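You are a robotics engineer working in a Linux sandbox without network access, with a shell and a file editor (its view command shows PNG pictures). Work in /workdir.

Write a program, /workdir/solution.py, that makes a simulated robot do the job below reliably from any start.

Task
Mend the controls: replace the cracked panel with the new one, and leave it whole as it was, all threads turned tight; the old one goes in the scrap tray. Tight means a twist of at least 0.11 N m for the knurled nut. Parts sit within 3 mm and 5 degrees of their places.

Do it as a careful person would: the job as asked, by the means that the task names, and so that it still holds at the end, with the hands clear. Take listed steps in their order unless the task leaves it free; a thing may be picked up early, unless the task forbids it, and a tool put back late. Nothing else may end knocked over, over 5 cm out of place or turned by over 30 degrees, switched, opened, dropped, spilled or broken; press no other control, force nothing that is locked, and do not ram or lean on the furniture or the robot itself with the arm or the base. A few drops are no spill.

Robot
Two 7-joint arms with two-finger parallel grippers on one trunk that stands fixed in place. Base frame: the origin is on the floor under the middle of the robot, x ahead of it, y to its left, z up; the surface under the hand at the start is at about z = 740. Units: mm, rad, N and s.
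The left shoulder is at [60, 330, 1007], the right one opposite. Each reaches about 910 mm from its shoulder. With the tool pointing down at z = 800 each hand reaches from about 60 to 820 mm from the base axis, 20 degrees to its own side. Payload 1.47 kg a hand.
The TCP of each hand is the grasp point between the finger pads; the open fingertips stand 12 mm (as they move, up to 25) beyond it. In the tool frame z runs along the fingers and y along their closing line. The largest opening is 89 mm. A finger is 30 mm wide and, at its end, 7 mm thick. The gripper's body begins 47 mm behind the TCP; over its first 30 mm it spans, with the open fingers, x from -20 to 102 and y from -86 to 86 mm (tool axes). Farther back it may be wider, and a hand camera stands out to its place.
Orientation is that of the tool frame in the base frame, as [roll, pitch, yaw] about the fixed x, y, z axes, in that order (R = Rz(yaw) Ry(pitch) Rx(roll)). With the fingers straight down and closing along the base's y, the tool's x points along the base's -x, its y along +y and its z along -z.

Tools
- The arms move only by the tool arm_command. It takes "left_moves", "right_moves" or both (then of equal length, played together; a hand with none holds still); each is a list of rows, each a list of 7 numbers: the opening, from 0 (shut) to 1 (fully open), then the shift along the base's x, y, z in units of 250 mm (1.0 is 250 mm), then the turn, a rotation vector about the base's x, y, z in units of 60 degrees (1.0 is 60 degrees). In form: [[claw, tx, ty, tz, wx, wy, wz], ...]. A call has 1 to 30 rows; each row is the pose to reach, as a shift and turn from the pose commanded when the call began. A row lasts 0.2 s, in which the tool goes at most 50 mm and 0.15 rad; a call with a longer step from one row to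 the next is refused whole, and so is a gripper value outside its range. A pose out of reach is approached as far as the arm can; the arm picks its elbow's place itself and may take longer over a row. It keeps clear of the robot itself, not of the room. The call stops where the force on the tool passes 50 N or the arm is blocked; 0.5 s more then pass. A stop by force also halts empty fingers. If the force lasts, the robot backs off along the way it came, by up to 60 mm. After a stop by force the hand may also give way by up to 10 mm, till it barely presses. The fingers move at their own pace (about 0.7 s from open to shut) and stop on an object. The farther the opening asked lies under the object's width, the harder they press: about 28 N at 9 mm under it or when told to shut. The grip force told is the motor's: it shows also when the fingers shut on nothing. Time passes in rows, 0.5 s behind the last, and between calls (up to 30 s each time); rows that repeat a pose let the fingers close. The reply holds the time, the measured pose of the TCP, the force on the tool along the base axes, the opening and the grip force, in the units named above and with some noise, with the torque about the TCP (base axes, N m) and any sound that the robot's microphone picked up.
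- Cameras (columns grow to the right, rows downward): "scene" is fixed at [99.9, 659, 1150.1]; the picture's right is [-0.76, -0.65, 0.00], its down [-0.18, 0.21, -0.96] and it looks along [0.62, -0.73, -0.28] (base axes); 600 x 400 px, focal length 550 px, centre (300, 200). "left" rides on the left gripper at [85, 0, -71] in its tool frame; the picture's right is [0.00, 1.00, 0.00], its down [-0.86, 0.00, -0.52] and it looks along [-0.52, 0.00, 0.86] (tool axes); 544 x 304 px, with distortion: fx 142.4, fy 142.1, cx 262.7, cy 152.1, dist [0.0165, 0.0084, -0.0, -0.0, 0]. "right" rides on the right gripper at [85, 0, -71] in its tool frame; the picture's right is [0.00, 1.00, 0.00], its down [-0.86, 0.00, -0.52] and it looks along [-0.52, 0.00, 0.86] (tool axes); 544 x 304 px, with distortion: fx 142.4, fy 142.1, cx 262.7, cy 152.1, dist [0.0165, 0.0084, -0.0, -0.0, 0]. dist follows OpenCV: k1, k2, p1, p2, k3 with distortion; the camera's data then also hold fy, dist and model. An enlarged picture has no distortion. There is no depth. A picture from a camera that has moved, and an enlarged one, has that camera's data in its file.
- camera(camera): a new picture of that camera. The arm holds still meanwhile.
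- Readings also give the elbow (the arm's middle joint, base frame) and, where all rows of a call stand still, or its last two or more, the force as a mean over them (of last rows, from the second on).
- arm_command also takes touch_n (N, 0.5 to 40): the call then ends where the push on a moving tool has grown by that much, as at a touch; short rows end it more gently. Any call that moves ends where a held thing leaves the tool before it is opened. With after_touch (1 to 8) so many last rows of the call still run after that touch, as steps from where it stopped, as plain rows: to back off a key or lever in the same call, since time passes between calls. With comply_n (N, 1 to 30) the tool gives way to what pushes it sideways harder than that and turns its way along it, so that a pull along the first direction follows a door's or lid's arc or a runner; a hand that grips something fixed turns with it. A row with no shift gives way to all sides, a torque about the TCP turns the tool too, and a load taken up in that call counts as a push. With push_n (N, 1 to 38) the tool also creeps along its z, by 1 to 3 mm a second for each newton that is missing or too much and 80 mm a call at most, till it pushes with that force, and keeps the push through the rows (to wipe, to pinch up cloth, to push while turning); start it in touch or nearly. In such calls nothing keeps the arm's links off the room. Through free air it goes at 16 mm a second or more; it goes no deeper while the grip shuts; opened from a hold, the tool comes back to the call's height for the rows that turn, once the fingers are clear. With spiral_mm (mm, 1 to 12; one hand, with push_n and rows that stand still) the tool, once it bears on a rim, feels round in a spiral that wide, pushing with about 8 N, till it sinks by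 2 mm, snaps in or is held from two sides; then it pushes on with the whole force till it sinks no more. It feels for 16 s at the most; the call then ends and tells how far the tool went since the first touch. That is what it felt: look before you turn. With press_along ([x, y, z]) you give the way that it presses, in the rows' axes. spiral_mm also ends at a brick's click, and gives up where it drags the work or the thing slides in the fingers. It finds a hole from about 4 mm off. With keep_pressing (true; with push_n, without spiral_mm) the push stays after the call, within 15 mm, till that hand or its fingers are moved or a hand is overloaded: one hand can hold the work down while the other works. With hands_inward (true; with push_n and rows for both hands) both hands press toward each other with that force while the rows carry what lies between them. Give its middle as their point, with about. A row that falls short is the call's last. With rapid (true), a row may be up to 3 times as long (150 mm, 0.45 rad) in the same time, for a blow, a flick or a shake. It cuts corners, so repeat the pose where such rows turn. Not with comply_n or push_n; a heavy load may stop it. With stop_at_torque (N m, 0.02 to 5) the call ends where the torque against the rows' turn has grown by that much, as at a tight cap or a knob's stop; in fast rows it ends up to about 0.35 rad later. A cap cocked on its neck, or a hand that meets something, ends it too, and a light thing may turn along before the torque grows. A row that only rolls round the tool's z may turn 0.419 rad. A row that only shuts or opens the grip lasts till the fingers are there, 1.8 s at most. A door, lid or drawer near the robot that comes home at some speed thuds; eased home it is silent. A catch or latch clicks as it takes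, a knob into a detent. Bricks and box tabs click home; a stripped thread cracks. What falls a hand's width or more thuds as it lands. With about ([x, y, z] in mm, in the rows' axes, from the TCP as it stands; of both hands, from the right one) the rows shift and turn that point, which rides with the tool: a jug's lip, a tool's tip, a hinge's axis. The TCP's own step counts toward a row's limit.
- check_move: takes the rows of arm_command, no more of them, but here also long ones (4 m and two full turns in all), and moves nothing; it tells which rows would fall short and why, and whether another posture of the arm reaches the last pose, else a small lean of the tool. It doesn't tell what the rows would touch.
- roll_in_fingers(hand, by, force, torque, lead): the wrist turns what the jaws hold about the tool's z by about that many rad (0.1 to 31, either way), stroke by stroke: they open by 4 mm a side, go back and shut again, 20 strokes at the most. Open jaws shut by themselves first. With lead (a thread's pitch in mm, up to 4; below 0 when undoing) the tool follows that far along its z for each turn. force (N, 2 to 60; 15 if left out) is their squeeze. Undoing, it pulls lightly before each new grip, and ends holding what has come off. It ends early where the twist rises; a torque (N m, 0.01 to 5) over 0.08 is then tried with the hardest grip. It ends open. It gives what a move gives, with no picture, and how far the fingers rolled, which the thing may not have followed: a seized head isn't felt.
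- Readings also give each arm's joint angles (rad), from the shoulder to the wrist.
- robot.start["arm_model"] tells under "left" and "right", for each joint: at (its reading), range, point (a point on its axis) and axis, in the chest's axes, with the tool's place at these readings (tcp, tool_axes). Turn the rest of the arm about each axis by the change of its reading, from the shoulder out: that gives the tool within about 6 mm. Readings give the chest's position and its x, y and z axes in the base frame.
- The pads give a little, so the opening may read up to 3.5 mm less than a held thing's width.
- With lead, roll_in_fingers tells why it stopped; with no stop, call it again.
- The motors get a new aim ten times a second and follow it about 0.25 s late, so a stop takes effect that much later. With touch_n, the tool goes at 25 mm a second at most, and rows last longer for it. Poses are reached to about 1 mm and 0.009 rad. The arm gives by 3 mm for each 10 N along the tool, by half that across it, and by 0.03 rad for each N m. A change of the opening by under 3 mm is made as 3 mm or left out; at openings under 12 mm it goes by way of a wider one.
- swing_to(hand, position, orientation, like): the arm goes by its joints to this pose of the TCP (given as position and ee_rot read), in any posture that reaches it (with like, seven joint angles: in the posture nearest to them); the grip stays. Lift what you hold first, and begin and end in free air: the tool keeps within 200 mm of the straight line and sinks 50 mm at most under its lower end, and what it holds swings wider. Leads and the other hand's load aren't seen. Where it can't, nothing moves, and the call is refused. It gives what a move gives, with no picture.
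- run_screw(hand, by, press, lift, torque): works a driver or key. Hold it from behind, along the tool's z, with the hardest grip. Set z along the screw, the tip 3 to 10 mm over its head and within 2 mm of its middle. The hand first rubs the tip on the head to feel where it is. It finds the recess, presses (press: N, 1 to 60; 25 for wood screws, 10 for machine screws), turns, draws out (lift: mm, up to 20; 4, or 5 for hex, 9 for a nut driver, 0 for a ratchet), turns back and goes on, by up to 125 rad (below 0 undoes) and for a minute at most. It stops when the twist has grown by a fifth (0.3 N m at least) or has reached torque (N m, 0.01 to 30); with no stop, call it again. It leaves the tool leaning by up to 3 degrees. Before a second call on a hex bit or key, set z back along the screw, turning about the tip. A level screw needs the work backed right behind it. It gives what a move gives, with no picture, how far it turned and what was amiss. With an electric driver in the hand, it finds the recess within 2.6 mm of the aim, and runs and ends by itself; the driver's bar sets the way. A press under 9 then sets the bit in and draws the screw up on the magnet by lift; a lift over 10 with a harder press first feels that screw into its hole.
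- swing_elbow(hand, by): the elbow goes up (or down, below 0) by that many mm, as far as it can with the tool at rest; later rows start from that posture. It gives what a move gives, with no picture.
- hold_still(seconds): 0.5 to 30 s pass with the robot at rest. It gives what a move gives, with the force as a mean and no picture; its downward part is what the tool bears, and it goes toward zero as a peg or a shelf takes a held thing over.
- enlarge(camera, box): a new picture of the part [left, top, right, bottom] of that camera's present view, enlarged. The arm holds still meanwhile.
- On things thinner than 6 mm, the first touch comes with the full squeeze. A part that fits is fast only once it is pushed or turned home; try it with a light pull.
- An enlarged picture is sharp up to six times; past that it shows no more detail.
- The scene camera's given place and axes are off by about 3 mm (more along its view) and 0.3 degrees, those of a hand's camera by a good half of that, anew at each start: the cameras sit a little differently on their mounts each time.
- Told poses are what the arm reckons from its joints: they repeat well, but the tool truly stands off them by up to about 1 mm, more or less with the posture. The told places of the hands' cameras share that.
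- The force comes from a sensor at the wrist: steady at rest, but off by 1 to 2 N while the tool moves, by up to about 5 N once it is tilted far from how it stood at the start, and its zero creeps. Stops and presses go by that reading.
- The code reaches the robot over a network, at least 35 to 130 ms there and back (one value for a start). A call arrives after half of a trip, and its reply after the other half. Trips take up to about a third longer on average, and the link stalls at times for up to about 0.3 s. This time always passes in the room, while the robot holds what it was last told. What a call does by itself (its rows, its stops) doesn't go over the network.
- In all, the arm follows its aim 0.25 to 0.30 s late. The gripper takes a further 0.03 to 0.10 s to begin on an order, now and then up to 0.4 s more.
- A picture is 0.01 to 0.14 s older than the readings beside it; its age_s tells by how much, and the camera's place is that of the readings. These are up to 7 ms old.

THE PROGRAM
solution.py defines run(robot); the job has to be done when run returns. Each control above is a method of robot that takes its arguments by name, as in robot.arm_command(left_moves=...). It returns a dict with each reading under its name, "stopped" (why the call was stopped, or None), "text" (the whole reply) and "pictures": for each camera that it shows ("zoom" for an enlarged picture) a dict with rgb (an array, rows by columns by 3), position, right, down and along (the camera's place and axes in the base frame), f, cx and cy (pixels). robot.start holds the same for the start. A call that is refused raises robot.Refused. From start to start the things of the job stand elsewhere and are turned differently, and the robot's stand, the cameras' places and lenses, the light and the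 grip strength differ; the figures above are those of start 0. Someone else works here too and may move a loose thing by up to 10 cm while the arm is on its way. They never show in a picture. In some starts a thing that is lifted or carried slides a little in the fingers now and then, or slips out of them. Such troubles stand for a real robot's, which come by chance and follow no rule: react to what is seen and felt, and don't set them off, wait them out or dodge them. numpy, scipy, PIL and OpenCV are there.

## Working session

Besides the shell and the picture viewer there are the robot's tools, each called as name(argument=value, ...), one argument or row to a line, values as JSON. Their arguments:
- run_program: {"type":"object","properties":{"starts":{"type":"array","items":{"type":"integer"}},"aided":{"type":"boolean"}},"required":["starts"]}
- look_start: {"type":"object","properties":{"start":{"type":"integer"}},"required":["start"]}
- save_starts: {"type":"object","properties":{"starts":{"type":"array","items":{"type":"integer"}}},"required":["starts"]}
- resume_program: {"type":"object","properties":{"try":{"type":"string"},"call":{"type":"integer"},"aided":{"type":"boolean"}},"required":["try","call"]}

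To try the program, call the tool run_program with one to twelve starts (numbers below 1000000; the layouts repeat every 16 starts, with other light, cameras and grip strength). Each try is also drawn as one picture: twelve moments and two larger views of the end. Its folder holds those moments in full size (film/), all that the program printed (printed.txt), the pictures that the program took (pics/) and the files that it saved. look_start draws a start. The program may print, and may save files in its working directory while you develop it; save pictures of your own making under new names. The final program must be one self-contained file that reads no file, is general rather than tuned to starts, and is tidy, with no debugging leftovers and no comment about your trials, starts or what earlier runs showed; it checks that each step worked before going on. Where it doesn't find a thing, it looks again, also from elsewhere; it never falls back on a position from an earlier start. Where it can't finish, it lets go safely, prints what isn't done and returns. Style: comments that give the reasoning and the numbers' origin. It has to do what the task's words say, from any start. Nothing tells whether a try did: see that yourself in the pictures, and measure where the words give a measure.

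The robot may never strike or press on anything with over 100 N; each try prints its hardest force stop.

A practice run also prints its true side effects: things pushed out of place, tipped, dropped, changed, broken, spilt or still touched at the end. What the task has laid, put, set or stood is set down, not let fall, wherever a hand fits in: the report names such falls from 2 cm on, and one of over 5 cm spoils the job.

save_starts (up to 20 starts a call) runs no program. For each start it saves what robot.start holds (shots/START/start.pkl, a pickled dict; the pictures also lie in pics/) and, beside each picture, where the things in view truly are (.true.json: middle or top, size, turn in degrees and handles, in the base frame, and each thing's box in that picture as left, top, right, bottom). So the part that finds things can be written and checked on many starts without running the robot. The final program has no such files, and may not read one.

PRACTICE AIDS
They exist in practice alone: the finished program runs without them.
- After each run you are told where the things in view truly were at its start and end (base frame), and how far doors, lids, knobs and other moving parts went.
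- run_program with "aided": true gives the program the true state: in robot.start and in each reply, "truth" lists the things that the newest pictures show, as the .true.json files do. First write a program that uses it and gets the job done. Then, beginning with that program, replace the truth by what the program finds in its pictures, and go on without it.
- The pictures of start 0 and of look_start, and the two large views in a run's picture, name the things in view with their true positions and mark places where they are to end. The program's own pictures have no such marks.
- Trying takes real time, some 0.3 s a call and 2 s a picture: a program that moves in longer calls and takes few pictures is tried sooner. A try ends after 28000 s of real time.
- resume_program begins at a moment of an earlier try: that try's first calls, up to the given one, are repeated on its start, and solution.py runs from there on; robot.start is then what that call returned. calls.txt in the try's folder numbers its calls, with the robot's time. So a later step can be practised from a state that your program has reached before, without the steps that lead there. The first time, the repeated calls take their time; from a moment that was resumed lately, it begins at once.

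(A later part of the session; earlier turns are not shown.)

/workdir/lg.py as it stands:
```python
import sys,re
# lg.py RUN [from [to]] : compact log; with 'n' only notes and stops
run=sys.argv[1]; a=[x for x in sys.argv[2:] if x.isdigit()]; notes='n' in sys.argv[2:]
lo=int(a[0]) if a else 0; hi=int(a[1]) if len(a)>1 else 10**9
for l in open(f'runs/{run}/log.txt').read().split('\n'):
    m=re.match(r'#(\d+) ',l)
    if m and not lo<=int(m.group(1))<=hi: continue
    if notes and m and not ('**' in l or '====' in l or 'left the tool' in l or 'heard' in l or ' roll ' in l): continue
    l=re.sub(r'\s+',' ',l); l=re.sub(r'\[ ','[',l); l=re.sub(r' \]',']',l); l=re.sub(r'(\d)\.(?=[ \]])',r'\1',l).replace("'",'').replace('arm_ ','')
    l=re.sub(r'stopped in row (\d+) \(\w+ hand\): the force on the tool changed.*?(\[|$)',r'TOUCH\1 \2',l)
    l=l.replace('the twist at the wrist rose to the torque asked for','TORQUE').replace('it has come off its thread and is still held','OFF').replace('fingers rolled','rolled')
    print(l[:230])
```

```bash
cd /workdir && cat src/d_scene.py
```

```text
# ---- What is known of the bench, and the looking that keeps it true -----------
class Scene:
    def __init__(self, robot):
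        self.left, self.right = Arm(robot, "left"), Arm(robot, "right")
        self.bench = BENCH_Z
        self.middle, self.direction = None, None    # of the panel's seat on the guitar's top
        self.tray = None                            # the middle of its floor, and its direction
        self.caps = [Part(kind, post) for post, kind in enumerate(CAPS)]
        self.nuts = [Part(NUT, post) for post in range(3)]
        self.old_panel, self.new_panel = Part(OLD_PANEL), Part(NEW_PANEL, fitted=False)
        self.body = self.rim = np.zeros((0, 3))     # points on the guitar's top, and on the tray
        self.spots, self.room = None, None          # points on the bench, and the room around each

    def post(self, index, height=0.0):
        return self.middle + heading(self.direction) * HOLES[index] + UP * height

    def seat(self):
        """Centre and axis of a panel that is in its place."""
        return self.middle + UP * PANEL_H / 2, heading(self.direction)

    def front(self):
        """The way from the row of posts to the free part of the bench."""
        across = heading(self.direction + np.pi / 2)
        return across * np.sign(across @ (self.left.shoulder - self.middle))

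    def staging(self):
        """The open bench between the guitar and the right arm."""
        return self.middle + 180 * self.front() - 180 * heading(self.direction)

    def overhead(self, point):
        """The TCP's place for travelling: a held part clears the fitted caps by 12."""
        return at(point, self.bench + 117.0)

    def work_yaw(self):
        """Jaws closing along the row of posts, with the last joint well inside its range."""
        yaws = (self.direction + np.pi / 2, self.direction - np.pi / 2)
        return min(yaws, key=lambda yaw: abs(self.left.winding(self.middle, yaw) - np.pi))

    # ---- Room for the hand
    def others(self, part):
        """The centres of the other small parts, on their posts or loose."""
        return [self.post(other.post, 11 if other.kind is NUT else 25) if other.fitted else other.centre
                for other in self.caps + self.nuts if other is not part]

    def obstacles(self, part):
        """Points on top of all that is known to stand around, but that part."""
        points = [self.body, self.rim]
        points += [centre + circle(11.0, 10.0, count=8)[:, :3] for centre in self.others(part)]
        points += [[self.post(index, height) for index in range(3) for height in (THREAD_TOP, SHAFT_TOP)]]
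        panels = [self.seat()] + [(panel.centre, panel.axis) for panel in (self.old_panel, self.new_panel)
                                  if panel is not part and panel.centre is not None]
        points += [centre + axis * station + circle(PANEL_W / 2, PANEL_H / 2, count=12)[:, :3]
                   for centre, axis in panels for station in range(-60, 61, 20)]
        return np.concatenate(points)

    @staticmethod
    def crowding(obstacles, gap, position, yaw, lean=0.0):
        """How many obstacle points lie in the hand, which is taken as three boxes
        with a margin: the pads, their links, and the body with the camera."""
        x, y, z = ((obstacles - position) @ tool_axes(yaw, lean)).T
        pads = (abs(x) < 19) & (abs(y) < gap / 2 + 11) & (z < 24.5)
        links = (abs(x) < 21) & (abs(y) < gap / 2 + 35) & (z < -12)
        body = (x > -30) & (x < 108) & (abs(y) < 65) & (z < -42)
        return int((pads | links | body).sum())

    def free_spot(self, part, near, room, poses):
        """The bare place nearest to `near` that leaves the left hand free in its poses(place)."""
        obstacles = self.obstacles(part)
        spots = self.spots[np.minimum(self.room, cKDTree(obstacles[:, :2]).query(self.spots[:, :2])[0]) > room]
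        for spot in sorted((at(spot, self.bench) for spot in spots), key=lambda spot: apart(spot, near)):
            if all(self.left.spare_reach(*pose) > 30 and not self.crowding(obstacles, 40, *pose)
                   for pose in poses(spot)):
                return spot
        raise Unfinished("there is no free place on the bench")

    # ---- Viewpoints
    def hover(self, point, height, winding=OUTWARD):
        """Bring the open left hand over a point, or as near as it reaches."""
        arm = self.left
        arm.set_gap(FULL_GAP)
        arm.raise_elbow()
        place = np.array([max(point[0], 220.0), point[1], self.bench + height])    # clear of the trunk
        yaw = arm.yaw_for(place, winding)
        lean = -0.35 if winding == OUTWARD and arm.spare_reach(place, yaw) < 0 else 0.0
        while arm.spare_reach(place, yaw, lean) < 0 and apart(place, arm.shoulder) > 300:
            place = place + 10 * heading(bearing(arm.shoulder - place))
        arm.move(place, yaw, lean, within=5, short=100)

    def overviews(self, point):
        """Wide pictures from over a point, and then from around it."""
        for offset in ((0, 0, 0), (-90, 110, 0), (-90, -110, 0), (-170, 0, 0)):
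            self.hover(point + offset, 260)
            yield self.left.look()

    def three_views(self, points, margin):
        """Enlarged pictures from three sides, each about 35 degrees off the upright."""
        middle = np.mean(points, axis=0)
        yaw = self.left.yaw_for(middle, OUTWARD)
        views = []
        for turn in np.radians([-60, 0, 60]):
            self.hover(middle + CAMERA_SIDE * heading(yaw) - 150 * heading(yaw + turn), 150)
            views.append(self.left.look_at(points, margin))
        return views

    # ---- The guitar
    def survey(self):
        """Find the controls roughly, and the bare bench in front of them."""
        ahead = np.array([540.0, 30.0, 0.0])    # the middle of what both hands reach
        for view in self.overviews(ahead):
            plan = Plan(view, at(ahead, self.bench + BODY_H + PANEL_H), 450, 2.0)
            controls = find_controls(plan)
            if controls:
                break
        else:
            raise Unfinished("the cracked panel is not to be seen")
        self.middle, self.direction = at(controls[0], self.bench + BODY_H), controls[1]
        free = at(self.middle + 170 * self.front(), self.bench)
        self.hover(free, 260)
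        plan = Plan(self.left.look(), free, 350, 5.0)
        self.spots, self.room = plan.points.reshape(-1, 3), plan.room().ravel()

    def map_fixtures(self):
        """With the camera over the guitar its walls are hidden, so the teal patch is its
        true outline.  What is not teal within that stands about a panel's height on it."""
        self.hover(self.middle, 240, INWARD)
        view = self.left.look()
        top, rim = (Plan(view, at(self.middle, self.bench + height), 400, 4.0) for height in (BODY_H, TRAY_H))
        self.body = (top.points + UP * PANEL_H * ~top.teal[..., None])[binary_fill_holes(top.teal)]
        self.rim = rim.points[rim.red]
        note("mapped", len(self.body), len(self.rim))

    def calibrate(self):
        """The camera sits about 2 mm and 0.2 degrees off its told place, too much for
        the posts: fit its mount to the knobs' bright discs, seen from six sides."""
        arm = self.left
        top_z = self.bench + BODY_H + THREAD_TOP + KNOB.height
        tops = [at(self.post(index), top_z) for index in (0, 1)]
        seen = []
        for winding, height in ((OUTWARD, 180), (OUTWARD, 110), (2.2, 110), (INWARD, 180), (INWARD, 110), (5.3, 110)):
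            self.hover(np.mean(tops, axis=0), height, winding)
            view = arm.look_at(tops, 22)
            for index in (0, 1):
                disc = match(view, circle(KNOB_DISC_R, 0.0, +1), tops[index], level(11))
                if disc.score > 0.5:
                    tops[index] = disc.place
                    seen.append((view.picture, index, view.project(disc.place)))
        if len(seen) < 9:
            raise Mishap("the knobs are not seen from enough sides")

        def misfit(unknown):
            """Each term in units of its likely error."""
            places = unknown[6:].reshape(2, 3)
            views = [(View(picture, unknown[:6]), places[index], uv) for picture, index, uv in seen]
            off = [(view.project(place) - uv) * view.pixel_size(place) / 0.15 for view, place, uv in views]
            return np.r_[np.ravel(off), unknown[:3] / 1.7, unknown[3:6] / 0.003, (places[:, 2] - top_z) / 0.3]

        fit = least_squares(misfit, np.r_[arm.mount, tops[0], tops[1]],
                            x_scale=np.r_[np.ones(3), np.full(3, 0.002), np.ones(6)])
        note("calibrated", fit.x[:6], len(seen), fit.cost, self.bench)
        # With 26 terms for 12 unknowns, a sound fit costs about 7.
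        if fit.cost > 40:
            raise Mishap("the views of the knobs do not agree")
        arm.mount = fit.x[:6]
        first, second = fit.x[6:].reshape(2, 3)
        self.direction = bearing(second - first)
        self.middle = at((first + second) / 2 - heading(self.direction) * HOLES[:2].mean(), self.bench + BODY_H)

    def locate_posts(self, index):
        """Measure the seat anew from over that post, as the guitar creeps under the work."""
        arm = self.left
        cap_on, nut_on = ([part.fitted for part in parts] for parts in (self.caps, self.nuts))
        for span, back in ((4, 0), (10, 20), (20, -20)):
            arm.move(self.overhead(self.post(index) + back * self.front()) + UP * (8 + abs(back)), self.work_yaw())
            view = arm.look_at([self.post(i, height) for i in range(3) for height in (8, 30)], 10 + span)
            fit = find_posts(view, self.middle, self.direction, cap_on, nut_on, span)
            note("posts", (fit.place - self.middle)[:2], fit.turned, fit.score, cap_on=cap_on, nut_on=nut_on, middle=self.middle, direction=self.direction)
            # A true fit scores over 0.35, a false one under 0.2.
            if fit.score > 0.28:
                self.middle, self.direction = fit.place, self.direction + fit.turned
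                return view
        raise Mishap("the posts are not to be seen")

    def nut_height(self, nut):
        """How far a nut on its post stands over the panel."""
        view = self.locate_posts(nut.post)
        seat = self.post(nut.post, PANEL_H + NUT.height / 2)
        outline = part_outline(NUT, seat - view.eye)
        fit = match(view, outline, seat + UP * 4, [UP * 6, heading(self.direction) * 0.5])
        note("nut height", fit.place[2] - seat[2], fit.score, seat=seat)
        if fit.score < 0.15:
            nut.fitted, nut.centre = False, seat
            raise Mishap("the nut is not on its post")
        return fit.place[2] - seat[2]

    # ---- The tray and the panels
    def locate_tray(self):
        # The red patch ends where the tray's rounded rim is widest, 3 mm under its top.
        around = self.tray[0] if self.tray else self.middle - 150 * heading(self.direction)
        around = at(around, self.bench + TRAY_H - 3)
        for view in self.overviews(around):
            plan = Plan(view, around, 400, 2.0)
            for bar in plan.bars(plan.red, 12, TRAY_L, TRAY_W, 45):
                self.hover(bar.middle, 200)
                ends = [bar.middle + heading(bar.direction) * station for station in (-60, 60)]
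                plan = Plan(self.left.look_at(ends, 80), bar.middle, 160, 1.0)
                for close in plan.bars(plan.red, 12, TRAY_L, TRAY_W, 45):
                    self.tray = at(close.middle, self.bench + TRAY_FLOOR), close.direction
                    note("tray", self.tray[0], np.degrees(close.direction), close.misfit, dev_off("scrap tray", self.tray[0]))
                    return
        raise Unfinished("the scrap tray is not to be seen")

    def locate_panel(self, panel):
        """Measure a loose panel's place, height and slope by its three holes."""
        # Halfway between lying on the bench and lying on the guitar.
        around = at(self.middle - 130 * heading(self.direction) if panel.centre is None else panel.centre, self.bench + 28)
        for view in self.overviews(around):
            bar = find_panel(view, panel.kind, around, 350)
            note("bar", panel.kind.name, bar and (bar.middle, np.degrees(bar.direction), bar.misfit))
            if bar is None:
                continue
            # On the posts its holes are filled, but then its place is known.
            if view.miss(bar.middle, self.middle + UP * 12) < 9 and abs(np.sin(bar.direction - self.direction)) < 0.07:
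                with suppress(Mishap):
                    self.locate_posts(1)
                    panel.fitted, (panel.centre, panel.axis) = True, self.seat()
                    return
            views = self.three_views([bar.middle + heading(bar.direction) * station for station in (-60, 60)], 50)
            rows = [row for row in (find_holes(view, panel.kind, bar) for view in views) if row]
            if len(rows) < 2:
                continue
            holes = np.array([crossing(sorted(fits, key=lambda fit: -fit.score)[:2]) for fits in zip(*rows)])
            if apart(holes[0], holes[1]) < apart(holes[1], holes[2]):
                holes = holes[::-1]
            axis = unit(holes[2] - holes[0])
            tops = holes - HOLES[:, None] * axis
            note("holes", tops.mean(0), axis, np.ptp(tops, axis=0), dev_off(panel.kind.name, tops.mean(0) - UP * 4))
            if np.ptp(tops, axis=0).max() < 3.5:
                panel.centre, panel.axis = tops.mean(0) - UP * PANEL_H / 2, axis
                return
        raise Mishap(f"the {panel.kind.name} is not to be seen")

    # ---- Small loose parts
    def stands(self, part):
        """Whether a parked part is where it was left; if so, its centre is now exact."""
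        arm, kind = self.left, part.kind
        arm.move(self.overhead(part.centre), self.work_yaw())
        view = arm.look_at([part.centre], 25)
        fit = match(view, part_outline(kind, part.centre - view.eye), part.centre, level(13))
        note("stands", kind.name, (fit.place - part.centre)[:2], fit.score, dev_off(kind.name, fit.place))
        part.parked = fit.score > kind.sure
        if part.parked:
            part.centre, part.axis = fit.place, UP
        return part.parked

    def examine(self, part, sighting):
        """Whether the part lies on that line of sight; if so, its centre and axis are now
        known.  Of three views the worst is left out: something may stand in the way."""
        kind, guess = part.kind, sighting.place
        sight = unit(guess - sighting.view.eye)
        views = self.three_views([guess - 15 * sight, guess + 15 * sight], 25)
        _, fits = find_loose(views, kind, guess, [22 * sight, *level(1.5)], postures(kind), coarse=True)
        axis, fits = find_loose(views, kind, crossing(fits[:2]), level(1.5), postures(kind, 72))
        centre, score = crossing(fits[:2]), (fits[0].score + fits[1].score) / 2
        note("examine", kind.name, guess, centre, axis, score, dev_off(kind.name, centre), [fit.score for fit in fits], sighting.score, sight=sight)
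        if score < kind.sure or min(np.linalg.norm(centre - other) for other in self.others(part)) < 9:
            return False
        part.centre, part.axis = centre, axis
        return True

    def grounds(self, point, reach):
        """How high over the bench a part lies within that reach: on it, on the guitar, or either."""
        distances = cKDTree(self.body[:, :2]).query((point + np.array(grid(reach, 1)))[:, :2])[0]
        return {BODY_H + 12 if distance < 3 else 8 for distance in distances}

    def search(self, part):
        """Look for a part that has fallen or was moved, tile by tile in ever wider rings
        around its last place, and then once more from the opposite side."""
        self.map_fixtures()
        for winding in (OUTWARD, INWARD):
            ruled_out = self.others(part)
            for tile in (at(part.centre + offset, self.bench) for offset in grid(96, 3)):
                # The leaflet stands behind the guitar, and the trunk at the origin.
                if (self.middle - tile) @ self.front() > 130 or tile[0] < 220:
                    continue
                cells = [tile + [x, y, 0] for x in (-36, -12, 12, 36) for y in (-36, -12, 12, 36)]
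                cells = [cell + UP * height for cell in cells for height in self.grounds(cell, 12)]
                self.hover(tile, 170, winding)
                view = self.left.look_at(cells, 26)
                found = sightings(view, part.kind, cells)
                note("tile", part.kind.name, tile[:2], [(round(f.score, 2), f.place.round()) for f in found[:3]], len(found), tile=tile)
                for fit in found:
                    if (fit.score > 0.75 * part.kind.sure and round(fit.place[2] - self.bench) in self.grounds(fit.place, 6)
                            and all(view.miss(fit.place, other) > 8 for other in ruled_out)):
                        if self.examine(part, fit):
                            return
                        ruled_out.append(fit.place)
        raise Unfinished(f"the {part.kind.name} is not to be found")
```

```bash
cd /workdir && cat src/b_vision.py src/bb_outline.py
```

```text
# ---- Pictures, and finding things roughly by their colour ---------------------
class View:
    """A picture with its camera; `mount` corrects the told place and axes."""

    def __init__(self, picture, mount=np.zeros(6), grey=np.ones(3)):
        self.picture = picture
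        told = np.array([picture["right"], picture["down"], picture["along"]], float)
        self.eye = np.array(picture["position"], float) + mount[:3] @ told
        self.axes = Rotation.from_rotvec(mount[3:]).as_matrix() @ told
        self.grey = np.asarray(grey, np.float32)
        self.known_slopes = {}

    def rgb(self):
        """Colours relative to the bench's grey, which takes out light and cast."""
        return self.picture["rgb"].astype(np.float32) / self.grey

    def slopes(self, around, blur):
        """Relative change of each colour per mm, along the columns and along the rows."""
        size = max(round(self.pixel_size(around), 2), 0.01)
        if (size, blur) not in self.known_slopes:
            # The offset keeps the grain of dark areas from counting as edges.
            smooth = cv2.GaussianBlur(np.log(self.rgb() + 0.25), (0, 0), max(0.8, blur / size))
            self.known_slopes[size, blur] = [np.ascontiguousarray(slope / size)
                                             for slope in np.gradient(smooth, axis=(1, 0))]
        return self.known_slopes[size, blur]

    def project(self, points):
        lens = self.picture
        local = (np.asarray(points, float) - self.eye) @ self.axes.T
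        xy = local[..., :2] / np.maximum(local[..., 2:], 1.0)
        if lens.get("dist") is not None:
            r2 = (xy ** 2).sum(-1, keepdims=True)
            xy = xy * (1 + lens["dist"][0] * r2 + lens["dist"][1] * r2 ** 2)
        return xy * [lens["f"], lens.get("fy", lens["f"])] + [lens["cx"] - 0.5, lens["cy"] - 0.5]

    def pixel_size(self, point):
        return float((np.asarray(point) - self.eye) @ self.axes[2]) / self.picture["f"]

    def sample(self, points, *images):
        """Values of each image where a 2-D array of points shows; 0 outside of it."""
        uv = np.clip(self.project(points), -9.0, 9000.0).astype(np.float32)
        return [cv2.remap(image, uv, None, cv2.INTER_LINEAR) for image in images]

    def miss(self, point, other):
        """By how much the line of sight through the point passes the other one."""
        return float(np.linalg.norm(np.cross(unit(point - self.eye), other - self.eye)))


class Plan:
    """A view redrawn to scale from above, true for what lies at the centre's height."""

    def __init__(self, view, centre, half, scale):
        steps = np.arange(-round(half / scale), round(half / scale) + 1) * scale
        x, y = np.meshgrid(centre[0] + steps, centre[1] + steps)
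        self.points = np.dstack([x, y, np.full_like(x, centre[2])])
        self.scale = scale
        self.rgb, = view.sample(self.points, view.rgb())
        r, g, b = np.moveaxis(self.rgb + 0.02, 2, 0)
        self.bright = self.rgb.mean(2)
        lit = self.bright > 0.35
        # The limits lie about halfway between the colours of the things.
        self.teal = lit & (g > 1.45 * r) & (b > 1.3 * r)
        self.tan = lit & (g > 1.3 * b) & (r > g) & (r < 1.5 * g)
        self.orange = lit & (r > 1.55 * g) & (g > 1.6 * b)
        self.red = lit & (r > 1.7 * g) & (g < 1.4 * b)
        self.neutral = lit & (abs(np.log(r / g)) < 0.17) & (abs(np.log(b / g)) < 0.17)

    def edges(self):
        """Where a colour changes by over 4 % in one step, which grain and soft shadows don't."""
        smooth = cv2.GaussianBlur(np.log(self.rgb + 0.25), (0, 0), 1.2)
        return np.hypot(*np.gradient(smooth, axis=(0, 1))).max(2) > 0.04

    def room(self):
        """How far the bare bench extends around each point."""
        bare = self.neutral & ~self.edges()
        return cv2.distanceTransform(np.pad(bare, 1).astype(np.uint8), cv2.DIST_L2, 5)[1:-1, 1:-1] * self.scale

    def round_kernel(self, diameter):
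        size = 2 * int(diameter / self.scale / 2) + 1
        return cv2.getStructuringElement(cv2.MORPH_ELLIPSE, (size, size))

    def bars(self, mask, bridge, length, width, slack):
        """The patches that are within `slack` of that size, with gaps up to `bridge` closed."""
        closed = cv2.morphologyEx(mask.astype(np.uint8), cv2.MORPH_CLOSE, self.round_kernel(bridge))
        count, labels, stats, _ = cv2.connectedComponentsWithStats(closed)
        found = []
        for label in range(1, count):
            if stats[label, cv2.CC_STAT_AREA] * self.scale ** 2 < 0.3 * length * width:
                continue
            patch = labels == label
            middle, sides, degrees = cv2.minAreaRect(self.points[patch][:, :2].astype(np.float32))
            misfit = max(abs(max(sides) - length), 2 * abs(min(sides) - width))
            if misfit < slack:
                direction = np.radians(degrees + (90 if sides[1] > sides[0] else 0))
                found.append(Bar(misfit, at(middle, self.points[0, 0, 2]), direction, max(sides), patch))
        return sorted(found, key=lambda bar: bar.misfit)

    def around(self, patch, margin):
        return cv2.dilate(patch.astype(np.uint8), self.round_kernel(2 * margin)).astype(bool)


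Bar = namedtuple("Bar", "misfit middle direction length patch")


def bench_grey(picture, hand):
    """The bench fills most of what a hand's camera sees under the hand."""
    pixels = Plan(View(picture), at(hand, BENCH_Z), 250, 5).rgb.reshape(-1, 3)
    high, low = pixels.max(1), pixels.min(1)
    return np.median(pixels[(high > 50) & (low > 0.62 * high)], axis=0)


def find_controls(plan):
    """The tan panel on the teal body: its middle and the direction of the orange tip."""
    for bar in plan.bars(plan.tan, 26, PANEL_L, PANEL_W, 40):
        tip = plan.points[plan.around(bar.patch, 20) & plan.orange]
        if plan.teal[plan.around(bar.patch, 12) & ~bar.patch].mean() > 0.4 and len(tip) >= 5:
            backward = (np.median(tip, axis=0) - bar.middle) @ heading(bar.direction) < 0
            return bar.middle, bar.direction + np.pi * backward
    return None


def find_panel(view, kind, around, half):
    """A loose panel as a Bar; the slack allows for its unknown height and slope."""
    plan = Plan(view, around, half, 2.0)
    # The white one is 1.3 to 1.8 times as bright as the bench, by shadows and overexposure.
    masks = [plan.tan] if kind is OLD_PANEL else [plan.neutral & (plan.bright > level)
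                                                  for level in (1.1, 1.2, 1.3, 1.4, 1.55)]
    bars = [bar for mask in masks for bar in plan.bars(mask, 14, PANEL_L, PANEL_W, 45)]
    return min(bars, key=lambda bar: bar.misfit, default=None)


# ---- Finding things exactly by their outlines ---------------------------------
# An outline has rows of point, tangent, outward direction and sign.  The sign is +1
# where the inside is brighter, -1 where darker, and 0 where it may be either.
def circle(radius, height, sign=0, middle=0.0, spread=np.pi, count=36):
    """An arc around the upright, `spread` to either side of the bearing `middle`."""
    angles = middle + spread * (np.arange(count) * 2 + 1 - count) / count
    outward = np.c_[np.cos(angles), np.sin(angles), np.zeros(count)]
    return np.c_[outward * radius + UP * height, np.cross(UP, outward), outward, np.full(count, sign)]


def near_arc(radius, height, sight, count=14):
    return circle(radius, height, 0, bearing(-sight), 1.2, count)


def far_arc(radius, height, sight, count=14):
    return circle(radius, height, 0, bearing(sight), 1.2, count)


def flanks(radius, low, high, sight, count=6, taper=0.0):
    """The two straight edges that an upright cylinder or cone shows."""
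    sides = [heading(bearing(sight) + turn) for turn in (np.pi / 2, -np.pi / 2)]
    return np.array([[*(side * (radius - taper * height) + UP * height), *UP, *side, 0]
                     for side in sides for height in np.linspace(low, high, count)])


def knurls(radius, heights, sight):
    """The close upright lines on the near side of a knurled cylinder."""
    arcs = np.concatenate([circle(radius, height, 0, bearing(-sight), 0.9, 15) for height in heights])
    return np.c_[arcs[:, :3], np.tile(UP, (len(arcs), 1)), arcs[:, 3:6], arcs[:, 9]]


def dome(radius, height, sight):
    """The upper half of what a ball with its centre at that height shows."""
    side = heading(bearing(sight) - np.pi / 2)
    angles = np.linspace(0, np.pi, 24)[:, None]
    outward = side * np.cos(angles) + np.cross(side, sight) * np.sin(angles)
    return np.c_[UP * height + radius * outward, np.cross(sight, outward), outward, np.zeros(len(angles))]


def placed(outline, shift, turn=np.zeros(3)):
    vectors = Rotation.from_rotvec(turn).apply(outline[:, :9].reshape(-1, 3)).reshape(-1, 9)
    return np.c_[vectors[:, :3] + shift, vectors[:, 3:], outline[:, 9]]


def part_outline(kind, sight, axis=UP):
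    """A knob, tip or nut with its centre at the origin and its top toward `axis`."""
    turn = np.arccos(axis[2]) * heading(bearing(axis) + np.pi / 2)
    sight = Rotation.from_rotvec(-turn).apply(unit(sight))
    from_top = sight[2] < 0
    foot_arc, top_arc = (near_arc, far_arc) if from_top else (far_arc, near_arc)
    if kind is KNOB:
        pieces = [foot_arc(11.1, 0.0, sight), top_arc(10.1, 17.0, sight), flanks(11.1, 2, 15, sight, taper=0.06)]
        if sight[2] < -0.3:
            pieces.append(circle(KNOB_DISC_R, KNOB.height, +1))
    elif kind is TIP:
        pieces = [foot_arc(6.0, 0.0, sight), dome(6.0, TIP.height - 6.0, sight), flanks(6.0, 2, 13, sight)]
    else:
        face = NUT.height if from_top else 0.0
        # On its edge it is as grey as the bench, and shows its knurls rather than its bore.
        marks = circle(4.1, face, count=24) if axis[2] > 0.5 else knurls(8.1, (1.8, 3.0, 4.2), sight)
        pieces = [circle(8.1, face), marks, near_arc(8.2, NUT.height - face, sight, 18)]
    return placed(placed(np.concatenate(pieces), -UP * kind.height / 2), 0.0, turn)


def post_outline(index, sight, cap_on, nut_on):
    """A post with what is on it; the origin lies on the guitar's top."""
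    if cap_on:
        return placed(part_outline(CAPS[index], sight), UP * (THREAD_TOP + CAPS[index].height / 2))
    radius = SHAFT_R[index]
    shaft = np.r_[circle(radius - 1.05, SHAFT_TOP, count=20), circle(radius, SHAFT_TOP - 1, count=20),
                  flanks(radius, 18, 26.5, sight, 8)]
    if nut_on:
        top = PANEL_H + NUT.height
        return np.r_[shaft, circle(8.1, top, count=24), near_arc(4.1, top, sight, 10)]
    return np.r_[shaft, flanks(THREAD_R, 9, 15, sight), near_arc(THREAD_R + 0.1, PANEL_H, sight, 10)]


def edge_share(view, slopes, outline, places):
    """For each place, how much of the outline lies on edges that run its way (-1 to 1).

    Edges across the outline count against it, so that knurls and grain give nothing,
    and strength saturates at about 8 % a mm, so that glints don't outvote shape.
    """
    points, tangents, outward, signs = outline[:, :3], outline[:, 3:6], outline[:, 6:9], outline[:, 9]
    there = places.mean(0) + points
    uv = view.project(there)
    along = view.project(there + 0.1 * tangents) - uv
    normals = along[:, ::-1] * [1, -1] / (np.linalg.norm(along, axis=1, keepdims=True) + 1e-9)
    normals *= np.sign(((view.project(there + 0.1 * outward) - uv) * normals).sum(1))[:, None]
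    nu, nv = normals.T[..., None].astype(np.float32)
    shares = []
    for batch in np.array_split(places, len(places) // 2000 + 1):
        du, dv = view.sample(batch[:, None] + points, *slopes)
        outwards, lengthwise = du * nu + dv * nv, du * nv - dv * nu
        edge, cross = (np.sqrt((values ** 2).mean(-1)) for values in (outwards, lengthwise))
        directed = np.where(signs == 0, edge, -signs * outwards.mean(-1))
        shares.append(((directed - cross) / (np.hypot(edge, cross) + 0.08)).mean(1))
    return np.concatenate(shares)


Fit = namedtuple("Fit", "place turned score view")


def match(view, outline, guess, slides, hinge=np.zeros(3), coarse=False):
    """Fit an outline whose origin is near `guess`.  It may shift by each vector of
    `slides` and turn by the rotation vector `hinge`, at the most and either way.

    The Fit holds the origin's best place, the angle turned and the edge_share() there.
    """
    # Rounds of (window, step) in mm; the first step is under twice the blur, or edges slip through.
    blur, rounds = (0.5, [(np.inf, 0.9), (0.6, 0.3)]) if coarse else (0.25, [(np.inf, 0.45), (0.45, 0.15), (0.1, 0.05)])
    slopes = view.slopes(guess, blur)
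    pivot = outline[:, :3].mean(0)
    centred = placed(outline, -pivot)
    uv = view.project(guess + outline[:, :3])
    extremes = [placed(centred, slide) for slide in slides] + [placed(centred, 0.0, hinge)]
    # How far each freedom moves the outline in the picture, in mm: that sets its steps.
    travels = [np.linalg.norm(view.project(guess + pivot + extreme[:, :3]) - uv, axis=1).max()
               * view.pixel_size(guess) + 1e-9 for extreme in extremes]
    best = np.zeros(len(travels))
    for window, step in rounds:
        counts = [int(min(travel, window) / step + 0.5) for travel in travels]
        *shifts, turns = [share + np.arange(-count, count + 1) * step / travel
                          for share, count, travel in zip(best, counts, travels)]
        shifts = np.stack(np.meshgrid(*shifts), -1).reshape(-1, len(slides))
        places = guess + pivot + shifts @ np.array(slides)
        scores = np.array([edge_share(view, slopes, placed(centred, 0.0, turn * hinge), places) for turn in turns])
        turn, shift = np.unravel_index(scores.argmax(), scores.shape)
        best = np.r_[shifts[shift], turns[turn]]
    origin = places[shift] - Rotation.from_rotvec(best[-1] * hinge).apply(pivot)
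    return Fit(origin, float(best[-1] * np.linalg.norm(hinge)), float(scores.max()), view)


def crossing(fits):
    """Where the lines of sight through these fits meet."""
    sights = [unit(fit.place - fit.view.eye) for fit in fits]
    across = [np.eye(3) - np.outer(sight, sight) for sight in sights]
    return np.linalg.solve(sum(across), sum(matrix @ fit.view.eye for matrix, fit in zip(across, fits)))


def level(span):
    return [np.array([span, 0.0, 0.0]), np.array([0.0, span, 0.0])]


def find_posts(view, middle, direction, cap_on, nut_on, span):
    """All three posts are fitted as one, so that no glint can draw one of them off."""
    offsets = [heading(direction) * hole for hole in HOLES]
    sights = [middle + offset + UP * 22 - view.eye for offset in offsets]
    outline = np.concatenate([placed(post_outline(i, sights[i], cap_on[i], nut_on[i]), offsets[i]) for i in range(3)])
    return match(view, outline, middle, level(span), UP * span / 100)


def find_holes(view, kind, bar):
    """A Fit for each of a panel's three holes, in their order along the Bar found before."""
    seen = find_panel(view, kind, bar.middle, 130)
    if seen is None:
        return None
    along = heading(seen.direction) * np.sign(np.cos(seen.direction - bar.direction)) * seen.length / PANEL_L
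    return [match(view, circle(HOLE_R, 0.0, -1), seen.middle + along * station, level(12)) for station in (-55, 0, 55)]


def find_held_panel(view, top, axis):
    """The middle of a held panel's top, its axis and the score.  Between the pads it may
    slide and swing, and three holes at known distances tell all that from one side."""
    across, ring = np.cross(UP, axis), circle(HOLE_R, 0.0, -1)
    holes = np.concatenate([placed(ring, axis * hole) for hole in HOLES])
    rough = match(view, holes, top, [axis * 9, UP * 7, across * 1.5], across * 0.3, coarse=True)
    swing = across * rough.turned
    axis = Rotation.from_rotvec(swing).apply(axis)
    fits = [match(view, placed(ring, 0.0, swing), rough.place + axis * hole, level(2)) for hole in HOLES]
    sights = [unit(fit.place - view.eye) for fit in fits]
    pose = least_squares(lambda pose: np.cross(sights, pose[:3] + HOLES[:, None] * unit(pose[3:]) - view.eye).ravel(),
                         np.r_[rough.place, axis]).x
    return pose[:3], unit(pose[3:]), min(fit.score for fit in fits)


def postures(kind, count=24):
    """The ways in which a part comes to rest; a nut is alike at both ends."""
    sideways = [heading(2 * np.pi * turn / count) for turn in range(count // 2 if kind is NUT else count)]
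    return [UP] + [-UP] * (kind is KNOB) + sideways


def find_loose(views, kind, guess, slides, axes, coarse=False):
    """The axis that suits all views best, and its Fit in each of them, the best first."""
    found = [(axis, [match(view, part_outline(kind, guess - view.eye, axis), guess, slides, coarse=coarse)
                     for view in views]) for axis in axes]
    axis, fits = max(found, key=lambda posture: sum(fit.score for fit in posture[1]))
    return axis, sorted(fits, key=lambda fit: -fit.score)


def sightings(view, kind, cells):
    """A Fit of what is most like the part in each cell of 24 mm that has edges in it."""
    found = []
    for cell in cells:
        if Plan(view, cell, 14, 1.0).edges().sum() > 20:
            _, (rough,) = find_loose([view], kind, cell, level(12), postures(kind), coarse=True)
            if rough.score > 0.4 * kind.sure:
                found += find_loose([view], kind, rough.place, level(1), postures(kind, 48))[1]
    return sorted(found, key=lambda fit: -fit.score)
```

```bash
cd /workdir && cat lgp.py build.py x_pdrop.py ov.py; ls runs | tail -30
```

```text
import sys,re,subprocess
out=subprocess.run(['python','lg.py',sys.argv[1],'n'],capture_output=True,text=True).stdout.split('==== '+(sys.argv[2] if len(sys.argv)>2 else '8'))[1]
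line='';rows=[]
for l in out.split('\n')[1:]:
    if not l.startswith('#') or any(k in l for k in('** posts','====','** tray','heard','set down')): continue
    n=l.split()[0]; l=l.split(' ',1)[1].replace('** ','').replace('Once more, as ','').replace('the fingers met something on their way to the','MET').replace(' panel','')
    l=re.sub(r'(\d+\.\d)\d+(?=[ \]])',r'\1',l) if 'bar' in l or 'grip' in l else l
    line+=l+' | '
    if 'SAY' in l: rows.append(n+' '+line); line=''
for r in (rows+[line])[:int(sys.argv[3]) if len(sys.argv)>3 else 9]: print(r[:330])
import sys,glob,pickle,base64,re
# build.py final | dev [stop=STEP] [resume=RUN:STEP]
src=''.join(open(f).read() for f in sorted(glob.glob('src/[a-y]*_*.py')))
opt=dict(a.split('=',1) for a in sys.argv[2:])
if sys.argv[1]=='final':
    src=''.join(l for l in src.splitlines(True) if not l.lstrip().startswith('note('))
else:
    res=None
    if 'resume' in opt:
        run,step=opt['resume'].split(':'); step=int(step)
        n,blob=pickle.load(open(glob.glob(f'runs/{run}/**/log.pkl',recursive=True)[0],'rb'))['snaps'][step]
        res=(step,n,base64.b64encode(blob).decode()); print('resume call',n)
    src+=open('src/z_dev.py').read()+f'\nSTOP={int(opt.get("stop",99))!r}\nRESUME={res!r}\n'
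    if 'extra' in opt: src+=open(opt['extra']).read()
open('solution.py','w').write(src); compile(src,'s','exec'); print(len(src.splitlines()),'lines')

_command = Arm.command
LEFT = {"cracked panel": 1, "new panel": 2}
def _dropping(arm, steps, **options):
    if "rng" not in DEV: DEV["rng"] = np.random.default_rng(int(abs(arm.robot.start["pictures"]["scene"]["position"][0]) * 1000) + SEED)
    rng = DEV["rng"]; name = arm.load.kind.name if arm.load else None
    if LEFT.get(name, 0) > 0 and np.linalg.norm(steps[-1][0][:2]) > 50 and not options:
        LEFT[name] -= 1
        k = int(rng.integers(1, len(steps) - 2))
        _command(arm, steps[:k])
        turn = arm.axes[:, 1] * rng.uniform(-0.14, 0.14) + arm.axes[:, 0] * rng.uniform(-0.1, 0.1)
        if np.linalg.norm(turn) > 0.14: turn *= 0.14 / np.linalg.norm(turn)
        _command(arm, [(np.zeros(3), turn), (np.zeros(3), 2 * turn)])
        part = arm.load
        arm.set_gap(60); arm.robot.hold_still(seconds=2)
        note("DROPPED", name, part.centre)
        raise Mishap("injected drop")
    _command(arm, steps, **options)
Arm.command = _dropping
SEED = 1
import json,glob,pickle,sys
from PIL import Image
exec(''.join(open(f).read() for f in ['src/a_head.py','src/b_vision.py','src/bb_outline.py']))
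np.set_printoptions(precision=2,suppress=True,linewidth=200)
def load(f):
    d=json.load(open(f[:-4]+'.json')); d['rgb']=np.array(Image.open(f).convert('RGB')); return d
class Run:
    def __init__(s,name):
        s.name=name; d=pickle.load(open(f'runs/{name}/log.pkl','rb')); s.log=d['log']; s.snaps=d['snaps']
        s.state=pickle.loads(list(s.snaps.values())[-1][1])
        s.calls=[e for e in s.log if e.get('call') in('camera','enlarge')]
        fs=[f for f in sorted(glob.glob(f'runs/{name}/pics/*.png'),key=lambda f:int(f.split('/')[-1].split('_')[0])) if not f.split('/')[-1].startswith('000')]
        s.files={e['n']:f for e,f in zip(s.calls,fs)}; s.side={e['n']:e['side'] for e in s.calls}
    def view(s,n,mount=None):
        a=s.state[1 if s.side[n]!='right' else 2]
        return View(load(s.files[n]),a['mount'] if mount is None else mount,a['grey'])
    def notes(s,tag): return [e for e in s.log if e.get('note')==tag]
    def truth(s,n): return [e for e in s.log if e.get('call') and e['n']==n][0]['reply'].get('truth',[])
_match=match; DRAW=[]
def match(view,outline,guess,slides,hinge=np.zeros(3),coarse=False):
    f=_match(view,outline,guess,slides,hinge,coarse); p,an,sc,_=f; DRAW.append((view,view.project(placed(outline,p,hinge/(np.linalg.norm(hinge)+1e-9)*an)[:,:3]))); return f
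KINDS={k.name:k for k in (KNOB,TIP,NUT)}
def pose(R,n,side='left'):
    r=[e for e in R.log if e.get('call') and e['n']<=n and side+'_position' in e['reply']][-1]['reply']
    return np.array(r[side+'_position']),Rotation.from_euler('xyz',r[side+'_ee_rot']).as_matrix()
def nearest(R,n,name,p):
    T=[t for t in R.truth(n) if name in t['name'] and 'centre' in t]
    return min(T,key=lambda t:np.linalg.norm(t['centre']-p)) if T else None
def draw(view,scale=2):
    im=cv2.resize(view.picture['rgb'],None,fx=scale,fy=scale,interpolation=cv2.INTER_CUBIC)
    for v,uv in DRAW:
        if v is view:
            for u in uv: cv2.circle(im,tuple(int(round(x)) for x in (u+.5)*scale-.5),1,(255,0,255),-1)
    return im
def sheet(ims,n,out='tmp/a.png'):
    h=max(i.shape[0] for i in ims); w=max(i.shape[1] for i in ims); M=np.zeros((h*((len(ims)+n-1)//n),w*n,3),np.uint8)
    for k,i in enumerate(ims): M[k//n*h:k//n*h+i.shape[0],k%n*w:k%n*w+i.shape[1]]=i
    Image.fromarray(M).save(out)
021_start14
021_start15
021_start5
021_start8
022_start0
022_start1
022_start15
022_start2
022_start3
022_start4
022_start5
022_start6
022_start7
022_start9
023_start0
023_start1
023_start15
023_start2
023_start4
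023_start5
023_start6
023_start7
024_start11
024_start12
024_start13
024_start14
024_start15
024_start2
024_start7
024_start8
```

```bash
cd /workdir && for s in 2 8; do echo "== $s"; python lgp.py 024_start$s 7 30; done
```

```text
== 2
#182 grip [0 0.0 -1] right [0.0 20.0 120.0 120.0] | DROPPED cracked [586.33 -204.57 836.06] | SAY injected drop. | 
#202 bar cracked [[582.4 -220.2 768.0] 173.2 9.9] | holes [589.58 -223.72 751.83] [0.99 -0.12 -0] [0.55 0.04 0.27] off[0.6 0.3 -0.2] tilt0 yaw173 | grip [0 0.0 -1] right [152.0 195.0 297.0 272.0] | SAY MET cracked. | 
#224 bar cracked [[583.4 -219.8 768.0] 172.8 9.9] | holes [590.52 -222.47 752.08] [0.99 -0.12 -0] [0.15 0.05 0.24] off[0.5 0.5 0.1] tilt0 yaw173 | grip [0 0.0 -1] right [153.0 184.0 298.0 273.0] | drawn [-45 -45 0] [1.9 1.9 6.4]  | SAY the cracked first had to be slid into the open. | 
#246 bar cracked [[547.4 -259.2 768.0] 172.5 11.0] | holes [552.67 -264.1 751.23] [0.99 -0.13 0] [0.56 0.14 0.4] off[0.7 -0.1 -0.8] tilt0 yaw173 | grip [0 0.0 -1] right [128.0 inf 262.0 248.0] | SAY MET cracked. | 
#268 bar cracked [[545.4 -266.8 768.0] 172.5 11.3] | holes [553.14 -270.46 750.56] [0.99 -0.13 0] [0.51 0.06 0.03] off[1.1 -0.5 -1.4] tilt0 yaw173 | grip [0 0.0 -1] right [120.0 inf 255.0 240.0] | drawn [-45 -45 0] [1.5 2.2 7.5]  | SAY the cracked first had to be slid into the open. | 
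#290 bar cracked [[512.8 -302.6 768.0] 172.4 10.1] | holes [518.37 -308.8 751.18] [0.99 -0.13 -0.01] [0.97 0.13 0.19] off[0.4 0.2 -0.8] tilt0 yaw173 | grip [-40 0.0 -1] right [10.0 inf inf 130.0] | SAY MET cracked. | 
#312 bar cracked [[511.0 -307.5 768.0] 173.4 11.7] | holes [518.13 -312 751.65] [0.99 -0.11 -0] [0.16 0.02 0.08] off[0.1 -0 -0.4] tilt0 yaw174 | grip [-40 0.0 -1] right [10.0 inf inf 130.0] | drawn [-45 15 0] [2.2 0.2 5.7]  | SAY the cracked first had to be slid into the open. | 
#333 bar cracked [[478.8 -297.7 768.0] 173.6 11.5] | holes [484.02 -301.4 751.27] [0.99 -0.11 -0] [0.62 0.12 0.45] off[1 0.6 -0.7] tilt0 yaw174 | grip [0 0.0 -1] right [0.0 inf 142.0 120.0] | SAY MET cracked. | 
#356 bar cracked [[503.2 -284.9 768.0] 174.2 9.1] | holes [511.41 -287.69 751.49] [1 -0.1 0] [0.05 0.07 0.02] off[0.4 0.3 -0.5] tilt0 yaw174 | grip [-30 0.0 -1] right [8.0 inf 145.0 128.0] | drawn [-45 -30 0] [1.9 0.8 5.2]  | SAY the cracked first had to be slid into the open. | 
#378 bar cracked [[465.4 -307.1 768.0] 174.5 10.3] | holes [470.72 -312.15 750.55] [1 -0.09 0] [0.52 0.05 0.08] off[0.7 -0.1 -1.5] tilt0 yaw175 | grip [0 0.0 -1] right [0.0 inf 145.0 120.0] | SAY MET cracked. | 
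#400 bar cracked [[464.4 -308.4 768.0] 174.6 10.5] | holes [470.72 -311.89 751.63] [1 -0.09 0] [0.51 0.05 0.48] off[0.7 0.1 -0.4] tilt0 yaw175 | grip [0 0.0 -1] right [0.0 inf 145.0 120.0] | drawn [-45 30 0] [1.8 -1 5.2]  | SAY the cracked first had to be slid into the open. | 
#421 bar cracked [[433.4 -287.2 768.0] 176.5 20.3] | holes [433.52 -288.84 750.79] [1 -0.06 -0] [0.59 0.06 0.27] off[0.5 0.2 -1.2] tilt0 yaw177 | grip [0 0.0 -1] right [0.0 inf 130.0 120.0] | SAY MET cracked. | 
#443 bar cracked [[428.4 -286.5 768.0] 176.3 12.7] | holes [433.85 -288.51 751.6] [1 -0.06 0] [0.25 0.04 0.24] off[0.8 0.5 -0.4] tilt0 yaw177 | grip [0 0.0 -1] right [0.0 inf 130.0 120.0] | drawn [-45 45 0] [1.2 -2.2 6.3]  | SAY the cracked first had to be slid into the open. | 
#468 bar cracked None | bar cracked [[391.5 -236.2 768.0] 176.0 10.9] | holes [397.14 -241.39 751.18] [1 -0.06 0] [0.11 0.02 0.09] off[0.1 0.6 -0.8] tilt0 yaw176 | grip [0 0.0 -1] right [0.0 28.0 120.0 120.0] | SAY MET cracked. | 
#491 bar cracked [[391.1 -243.0 768.0] 176.1 11.1] | holes [397.08 -245 751.11] [1 -0.06 -0] [0.26 0.1 0.08] off[1.1 -0 -0.9] tilt0 yaw176 | grip [0 0.0 -1] right [0.0 30.0 120.0 120.0] | drawn [-30 45 0] [1.5 -2.1 6.1]  | SAY the cracked first had to be slid into the open. | 
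#563 bar cracked [[383.4 -201.0 768.0] 178.0 36.2] | holes [375 -200.15 751.48] [1 -0.04 -0] [0.08 0.05 0.04] off[-0 0.9 -0.5] tilt0 yaw178 | grip [0 0.0 1] right [0.0 20.0 120.0 120.0] | bar cracked [[393.6 -201.1 768.0] 180.0 8.0] | holes [398.18 -203 751.17] [1 -0 0] [0.13 0.03 0.06] off[0.2 -0 -0.8] tilt0 yaw180 | bar new [[
#579 bar new [[527.6 57.2 768.0] 97.3 19.3] | grip [0 0.0 1] left [0.0 120.0 120.0] | holes in hand [0.36 -3.08 0.81] 3.61 0.025 | SAY the new has shifted in the fingers. | 
#583 DROPPED new [522.93 61.25 836.97] | SAY injected drop. | 
#595 bar new [[454.6 61.2 768.0] 88.9 11.8] | holes [456.1 62.09 747.54] [0.01 1 -0.01] [0.32 0.2 0.46] off[0.1 0.1 -0.5] tilt180 yaw-90 | grip [40 0.1 1] left [97.0 217.0 217.0] | SAY MET new. | 
#610 bar new [[451.1 62.0 768.0] 90.0 12.0] | holes [456.23 62.08 747.18] [0.01 1 -0] [0.01 0.07 0.01] off[0.2 0.1 -0.8] tilt180 yaw-90 | grip [40 0.1 1] left [99.0 219.0 219.0] | drawn [-15 -45 0] [-0.1 -0.2 6]  | SAY the new first had to be slid into the open. | 
#626 bar new [[437.2 19.0 768.0] 90.0 14.0] | holes [440.85 15.98 747.09] [0.01 1 -0] [0.11 0.16 0.08] off[0.8 -0 -0.9] tilt180 yaw-91 | grip [-40 0.1 -1] left [68.0 188.0 188.0] | SAY MET new. | 
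#644 bar new [[435.8 15.9 768.0] 90.0 12.0] | holes [440.71 16.1 746.99] [0.02 1 -0.01] [0.74 0.43 1.05] off[0.7 0.1 -1] tilt180 yaw-91 | grip [-40 0.1 -1] left [68.0 188.0 188.0] | drawn [15 -45 0] [0.6 1.4 6.5]  | SAY the new first had to be slid into the open. | 
bar new [[450.0 -24.9 768.0] 87.7 13.3] | holes [456.2 -28.02 747.42] [0.03 1 -0] [0.06 0.12 0.16] off[0.2 -0 -0.6] tilt180 yaw-92 | grip [-30 0.0 1] left [8.0 128.0 128.0] | holes in hand [0.39 0.6 -1.02] 0.438 0.598 | on new 23.67 stopped in row 9 (le | worked {comply_n: 1} -1.33 [1.1 -1.1] [-0.4 -0.1 6.7] | top new [0.22 -0.4
== 8
#187 grip [0 0.0 -1] right [0.0 20.0 120.0 120.0] | DROPPED cracked [597.95 -18.74 837.33] | SAY injected drop. | 
#252 bar cracked [[614.8 -25.3 767.9] 78.6 21.9] | holes [607.11 -26.51 788.65] [0.2 0.98 0.04] [0.11 0.22 0.09] off[-1.9 0.5 -0.4] tilt2 yaw-102 | grip [-30 0.0 -1] right [8.0 28.0 128.0 128.0] | bar cracked [[629.8 -230.0 767.9] 180.0 8.0] | holes [639.05 -232.74 752.52] [1 0 -0] [0.35 0.01 0.3] off[-1.9 1.3 0.5] tilt0 yaw-180
#278 bar new [[598.9 -141.8 767.9] 160.5 15.0] | holes [602.15 -144.76 758] [-0.94 0.34 0.06] [0.56 0.21 0.31] off[-1.9 1.2 1] tilt175 yaw-20 | grip [30 0.0 1] left [8.0 128.0 124.0] | DROPPED new [572.32 32.67 836.68] | SAY injected drop. | 
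#311 bar new [[598.7 -1.0 767.9] 110.2 26.0] | bar new [[615.7 -19.1 767.9] 109.9 25.2] | holes [599.6 7.09 790.65] [0.05 -0.94 0.35] [7.83 9.32 8.58] off[16.6 5.1 -25.4] tilt180 yaw-70 | bar new [[864.3 235.9 767.9] 30.9 27.7] | bar new [[631.8 -4.1 767.9] 109.2 28.6] | holes [587.3 1.57 795.06] [0.25 -0.94 0.24] [6.38 14.36 3.
#343 bar new [[595.6 8.3 767.9] 109.8 9.0] | holes [585.11 5.13 807.4] [0.27 -0.96 0.07] [3.03 10.66 5.42] off[2.1 3.1 -8.6] tilt180 yaw-70 | bar new [[616.2 -19.9 767.9] 109.9 27.2] | holes [598.51 10.5 792.4] [0.02 -0.93 0.36] [4.47 14.31 5.58] off[15.5 8.5 -23.6] tilt180 yaw-70 | bar new [[390.3 -292.3 767.9] 0.0 24.0] | bar 
#375 bar new [[858.7 225.9 767.9] 49.0 16.8] | bar new [[616.4 -19.5 767.9] 109.5 27.8] | bar new [[367.3 -293.3 767.9] 0.0 22.0] | bar new [[631.9 -3.8 767.9] 109.5 25.5] | holes [588.33 4.76 802.84] [-0.34 0.94 0] [19.76 5.51 31.51] off[5.3 2.8 -13.2] tilt180 yaw-70 | SAY the new is not to be seen. | 
#407 bar new [[858.3 223.9 767.9] 49.5 15.4] | bar new [[616.0 -19.7 767.9] 110.2 25.4] | holes [589.91 7.6 787.12] [-0.39 0.9 0.21] [10.16 13.17 15.57] off[6.9 5.6 -28.9] tilt180 yaw-70 | bar new [[865.8 232.5 767.9] 29.0 22.2] | bar new [[631.5 -3.9 767.9] 109.4 27.9] | holes [586.71 -0.19 803.75] [-0.24 0.93 -0.29] [8.8 9.44 
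#439 bar new [[599.0 1.0 767.9] 109.9 23.0] | bar new [[857.7 221.5 767.9] 44.3 26.9] | bar new [[616.4 16.7 767.9] 109.8 25.9] | bar new [[470.3 -301.3 767.9] 0.0 24.0] | SAY the new is not to be seen. | 
#471 bar new [[599.1 -1.0 767.9] 109.9 27.2] | holes [589.05 12.42 790.61] [-0.46 0.84 0.27] [8.06 14.65 4.72] off[6.1 10.4 -25.4] tilt180 yaw-70 | bar new [[857.7 223.0 767.9] 41.7 26.8] | bar new [[615.7 16.4 767.9] 109.8 27.2] | holes [585.11 5.29 798.37] [0.33 -0.94 0] [8.93 10.22 9.89] off[2.1 3.3 -17.6] tilt180 yaw-70 | ba
#503 bar new [[599.0 -0.3 767.9] 109.9 24.5] | holes [582.67 4.71 807.27] [0.32 -0.94 0.1] [1.56 6.04 6.72] off[-0.3 2.7 -8.7] tilt180 yaw-70 | bar new [[615.9 -19.8 767.9] 109.6 27.9] | holes [599.29 11.4 790.12] [0.01 -0.93 0.35] [0.5 16.69 6.33] off[16.3 9.4 -25.9] tilt180 yaw-70 | bar new [[616.1 16.2 767.9] 109.8 24.1] | ba
#542 bar new [[599.1 -1.1 767.9] 109.9 28.4] | holes [594.86 -6.37 798.51] [-0.38 0.92 -0.06] [9.2 8.71 19.67] off[11.9 -8.4 -17.5] tilt180 yaw-70 | bar new [[615.3 -19.3 767.9] 110.0 29.3] | bar new [[616.5 16.1 767.9] 110.1 24.7] | bar new [[631.5 -3.8 767.9] 109.2 24.0] | holes [587.42 1.24 806.64] [-0.45 0.88 0.16] [12.75 12
#594 bar new [[598.6 -0.8 767.9] 109.7 26.6] | holes [589.24 -5.37 806.97] [-0.23 0.95 -0.22] [3.8 15.46 10.5] off[6.2 -7.4 -9] tilt180 yaw-70 | bar new [[857.7 220 767.9] 43.7 26.9] | bar new [[616.0 16.2 767.9] 109.2 26.7] | holes [589.32 -7.64 795.81] [0.15 -0.93 0.34] [6 34.12 12.31] off[6.3 -9.6 -20.2] tilt180 yaw-70 | bar 
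#626 bar new [[599.0 -0.6 767.9] 109.9 26.5] | bar new [[857.2 223.7 767.9] 43.0 28.0] | bar new [[615.5 16.3 767.9] 109.9 26.2] | holes [583.06 1.44 803.56] [-0.31 0.95 -0.01] [3.3 9.99 3.64] off[0.1 -0.6 -12.4] tilt180 yaw-70 | bar new [[855.3 225.6 767.9] 43.2 20.5] | SAY the new is not to be seen. | 
#658 bar new [[599.3 -0.6 767.9] 109.7 26.6] | holes [583.96 3.11 810.7] [-0.32 0.95 -0.02] [9.53 0.4 11.94] off[1 1.1 -5.3] tilt180 yaw-70 | bar new [[615.4 -20.2 767.9] 109.8 27.2] | bar new [[391.3 -292.3 767.9] 180.0 26.0] | bar new [[631.3 -3.9 767.9] 109.3 28.0] | holes [586.14 -0.89 804.9] [-0.23 0.93 -0.29] [9.96 8.71 20
#690 bar new [[859.3 228.8 767.9] 46.8 21.5] | bar new [[615.7 -17.9 767.9] 109.9 24.2] | bar new [[864.6 234.5 767.9] 29.7 23.4] | bar new [[631.5 -3.2 767.9] 110.0 26.5] | holes [586.54 -0.38 803.69] [-0.24 0.93 -0.29] [9.07 9.35 18.38] off[3.5 -2.4 -12.3] tilt180 yaw-70 | SAY the new is not to be seen. | 
bar new [[599.4 -1.2 767.9] 110.0 27.9] | holes [585.42 -6.62 807.15] [0.21 -0.92 0.33] [15.12 17.19 30.09] off[2.4 -8.6 -8.9] tilt180 yaw-70 | bar new [[615.8 -19.7 767.9] 109.8 28.1] | holes [592.35 2.32 794.99] [0.21 -0.95 0.25] [6.77 12.51 3.7] off[9.3 0.3 -21] tilt180 yaw-70 | bar new [[865.6 232.9 767.9] 29.0 21.0] | bar n
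```

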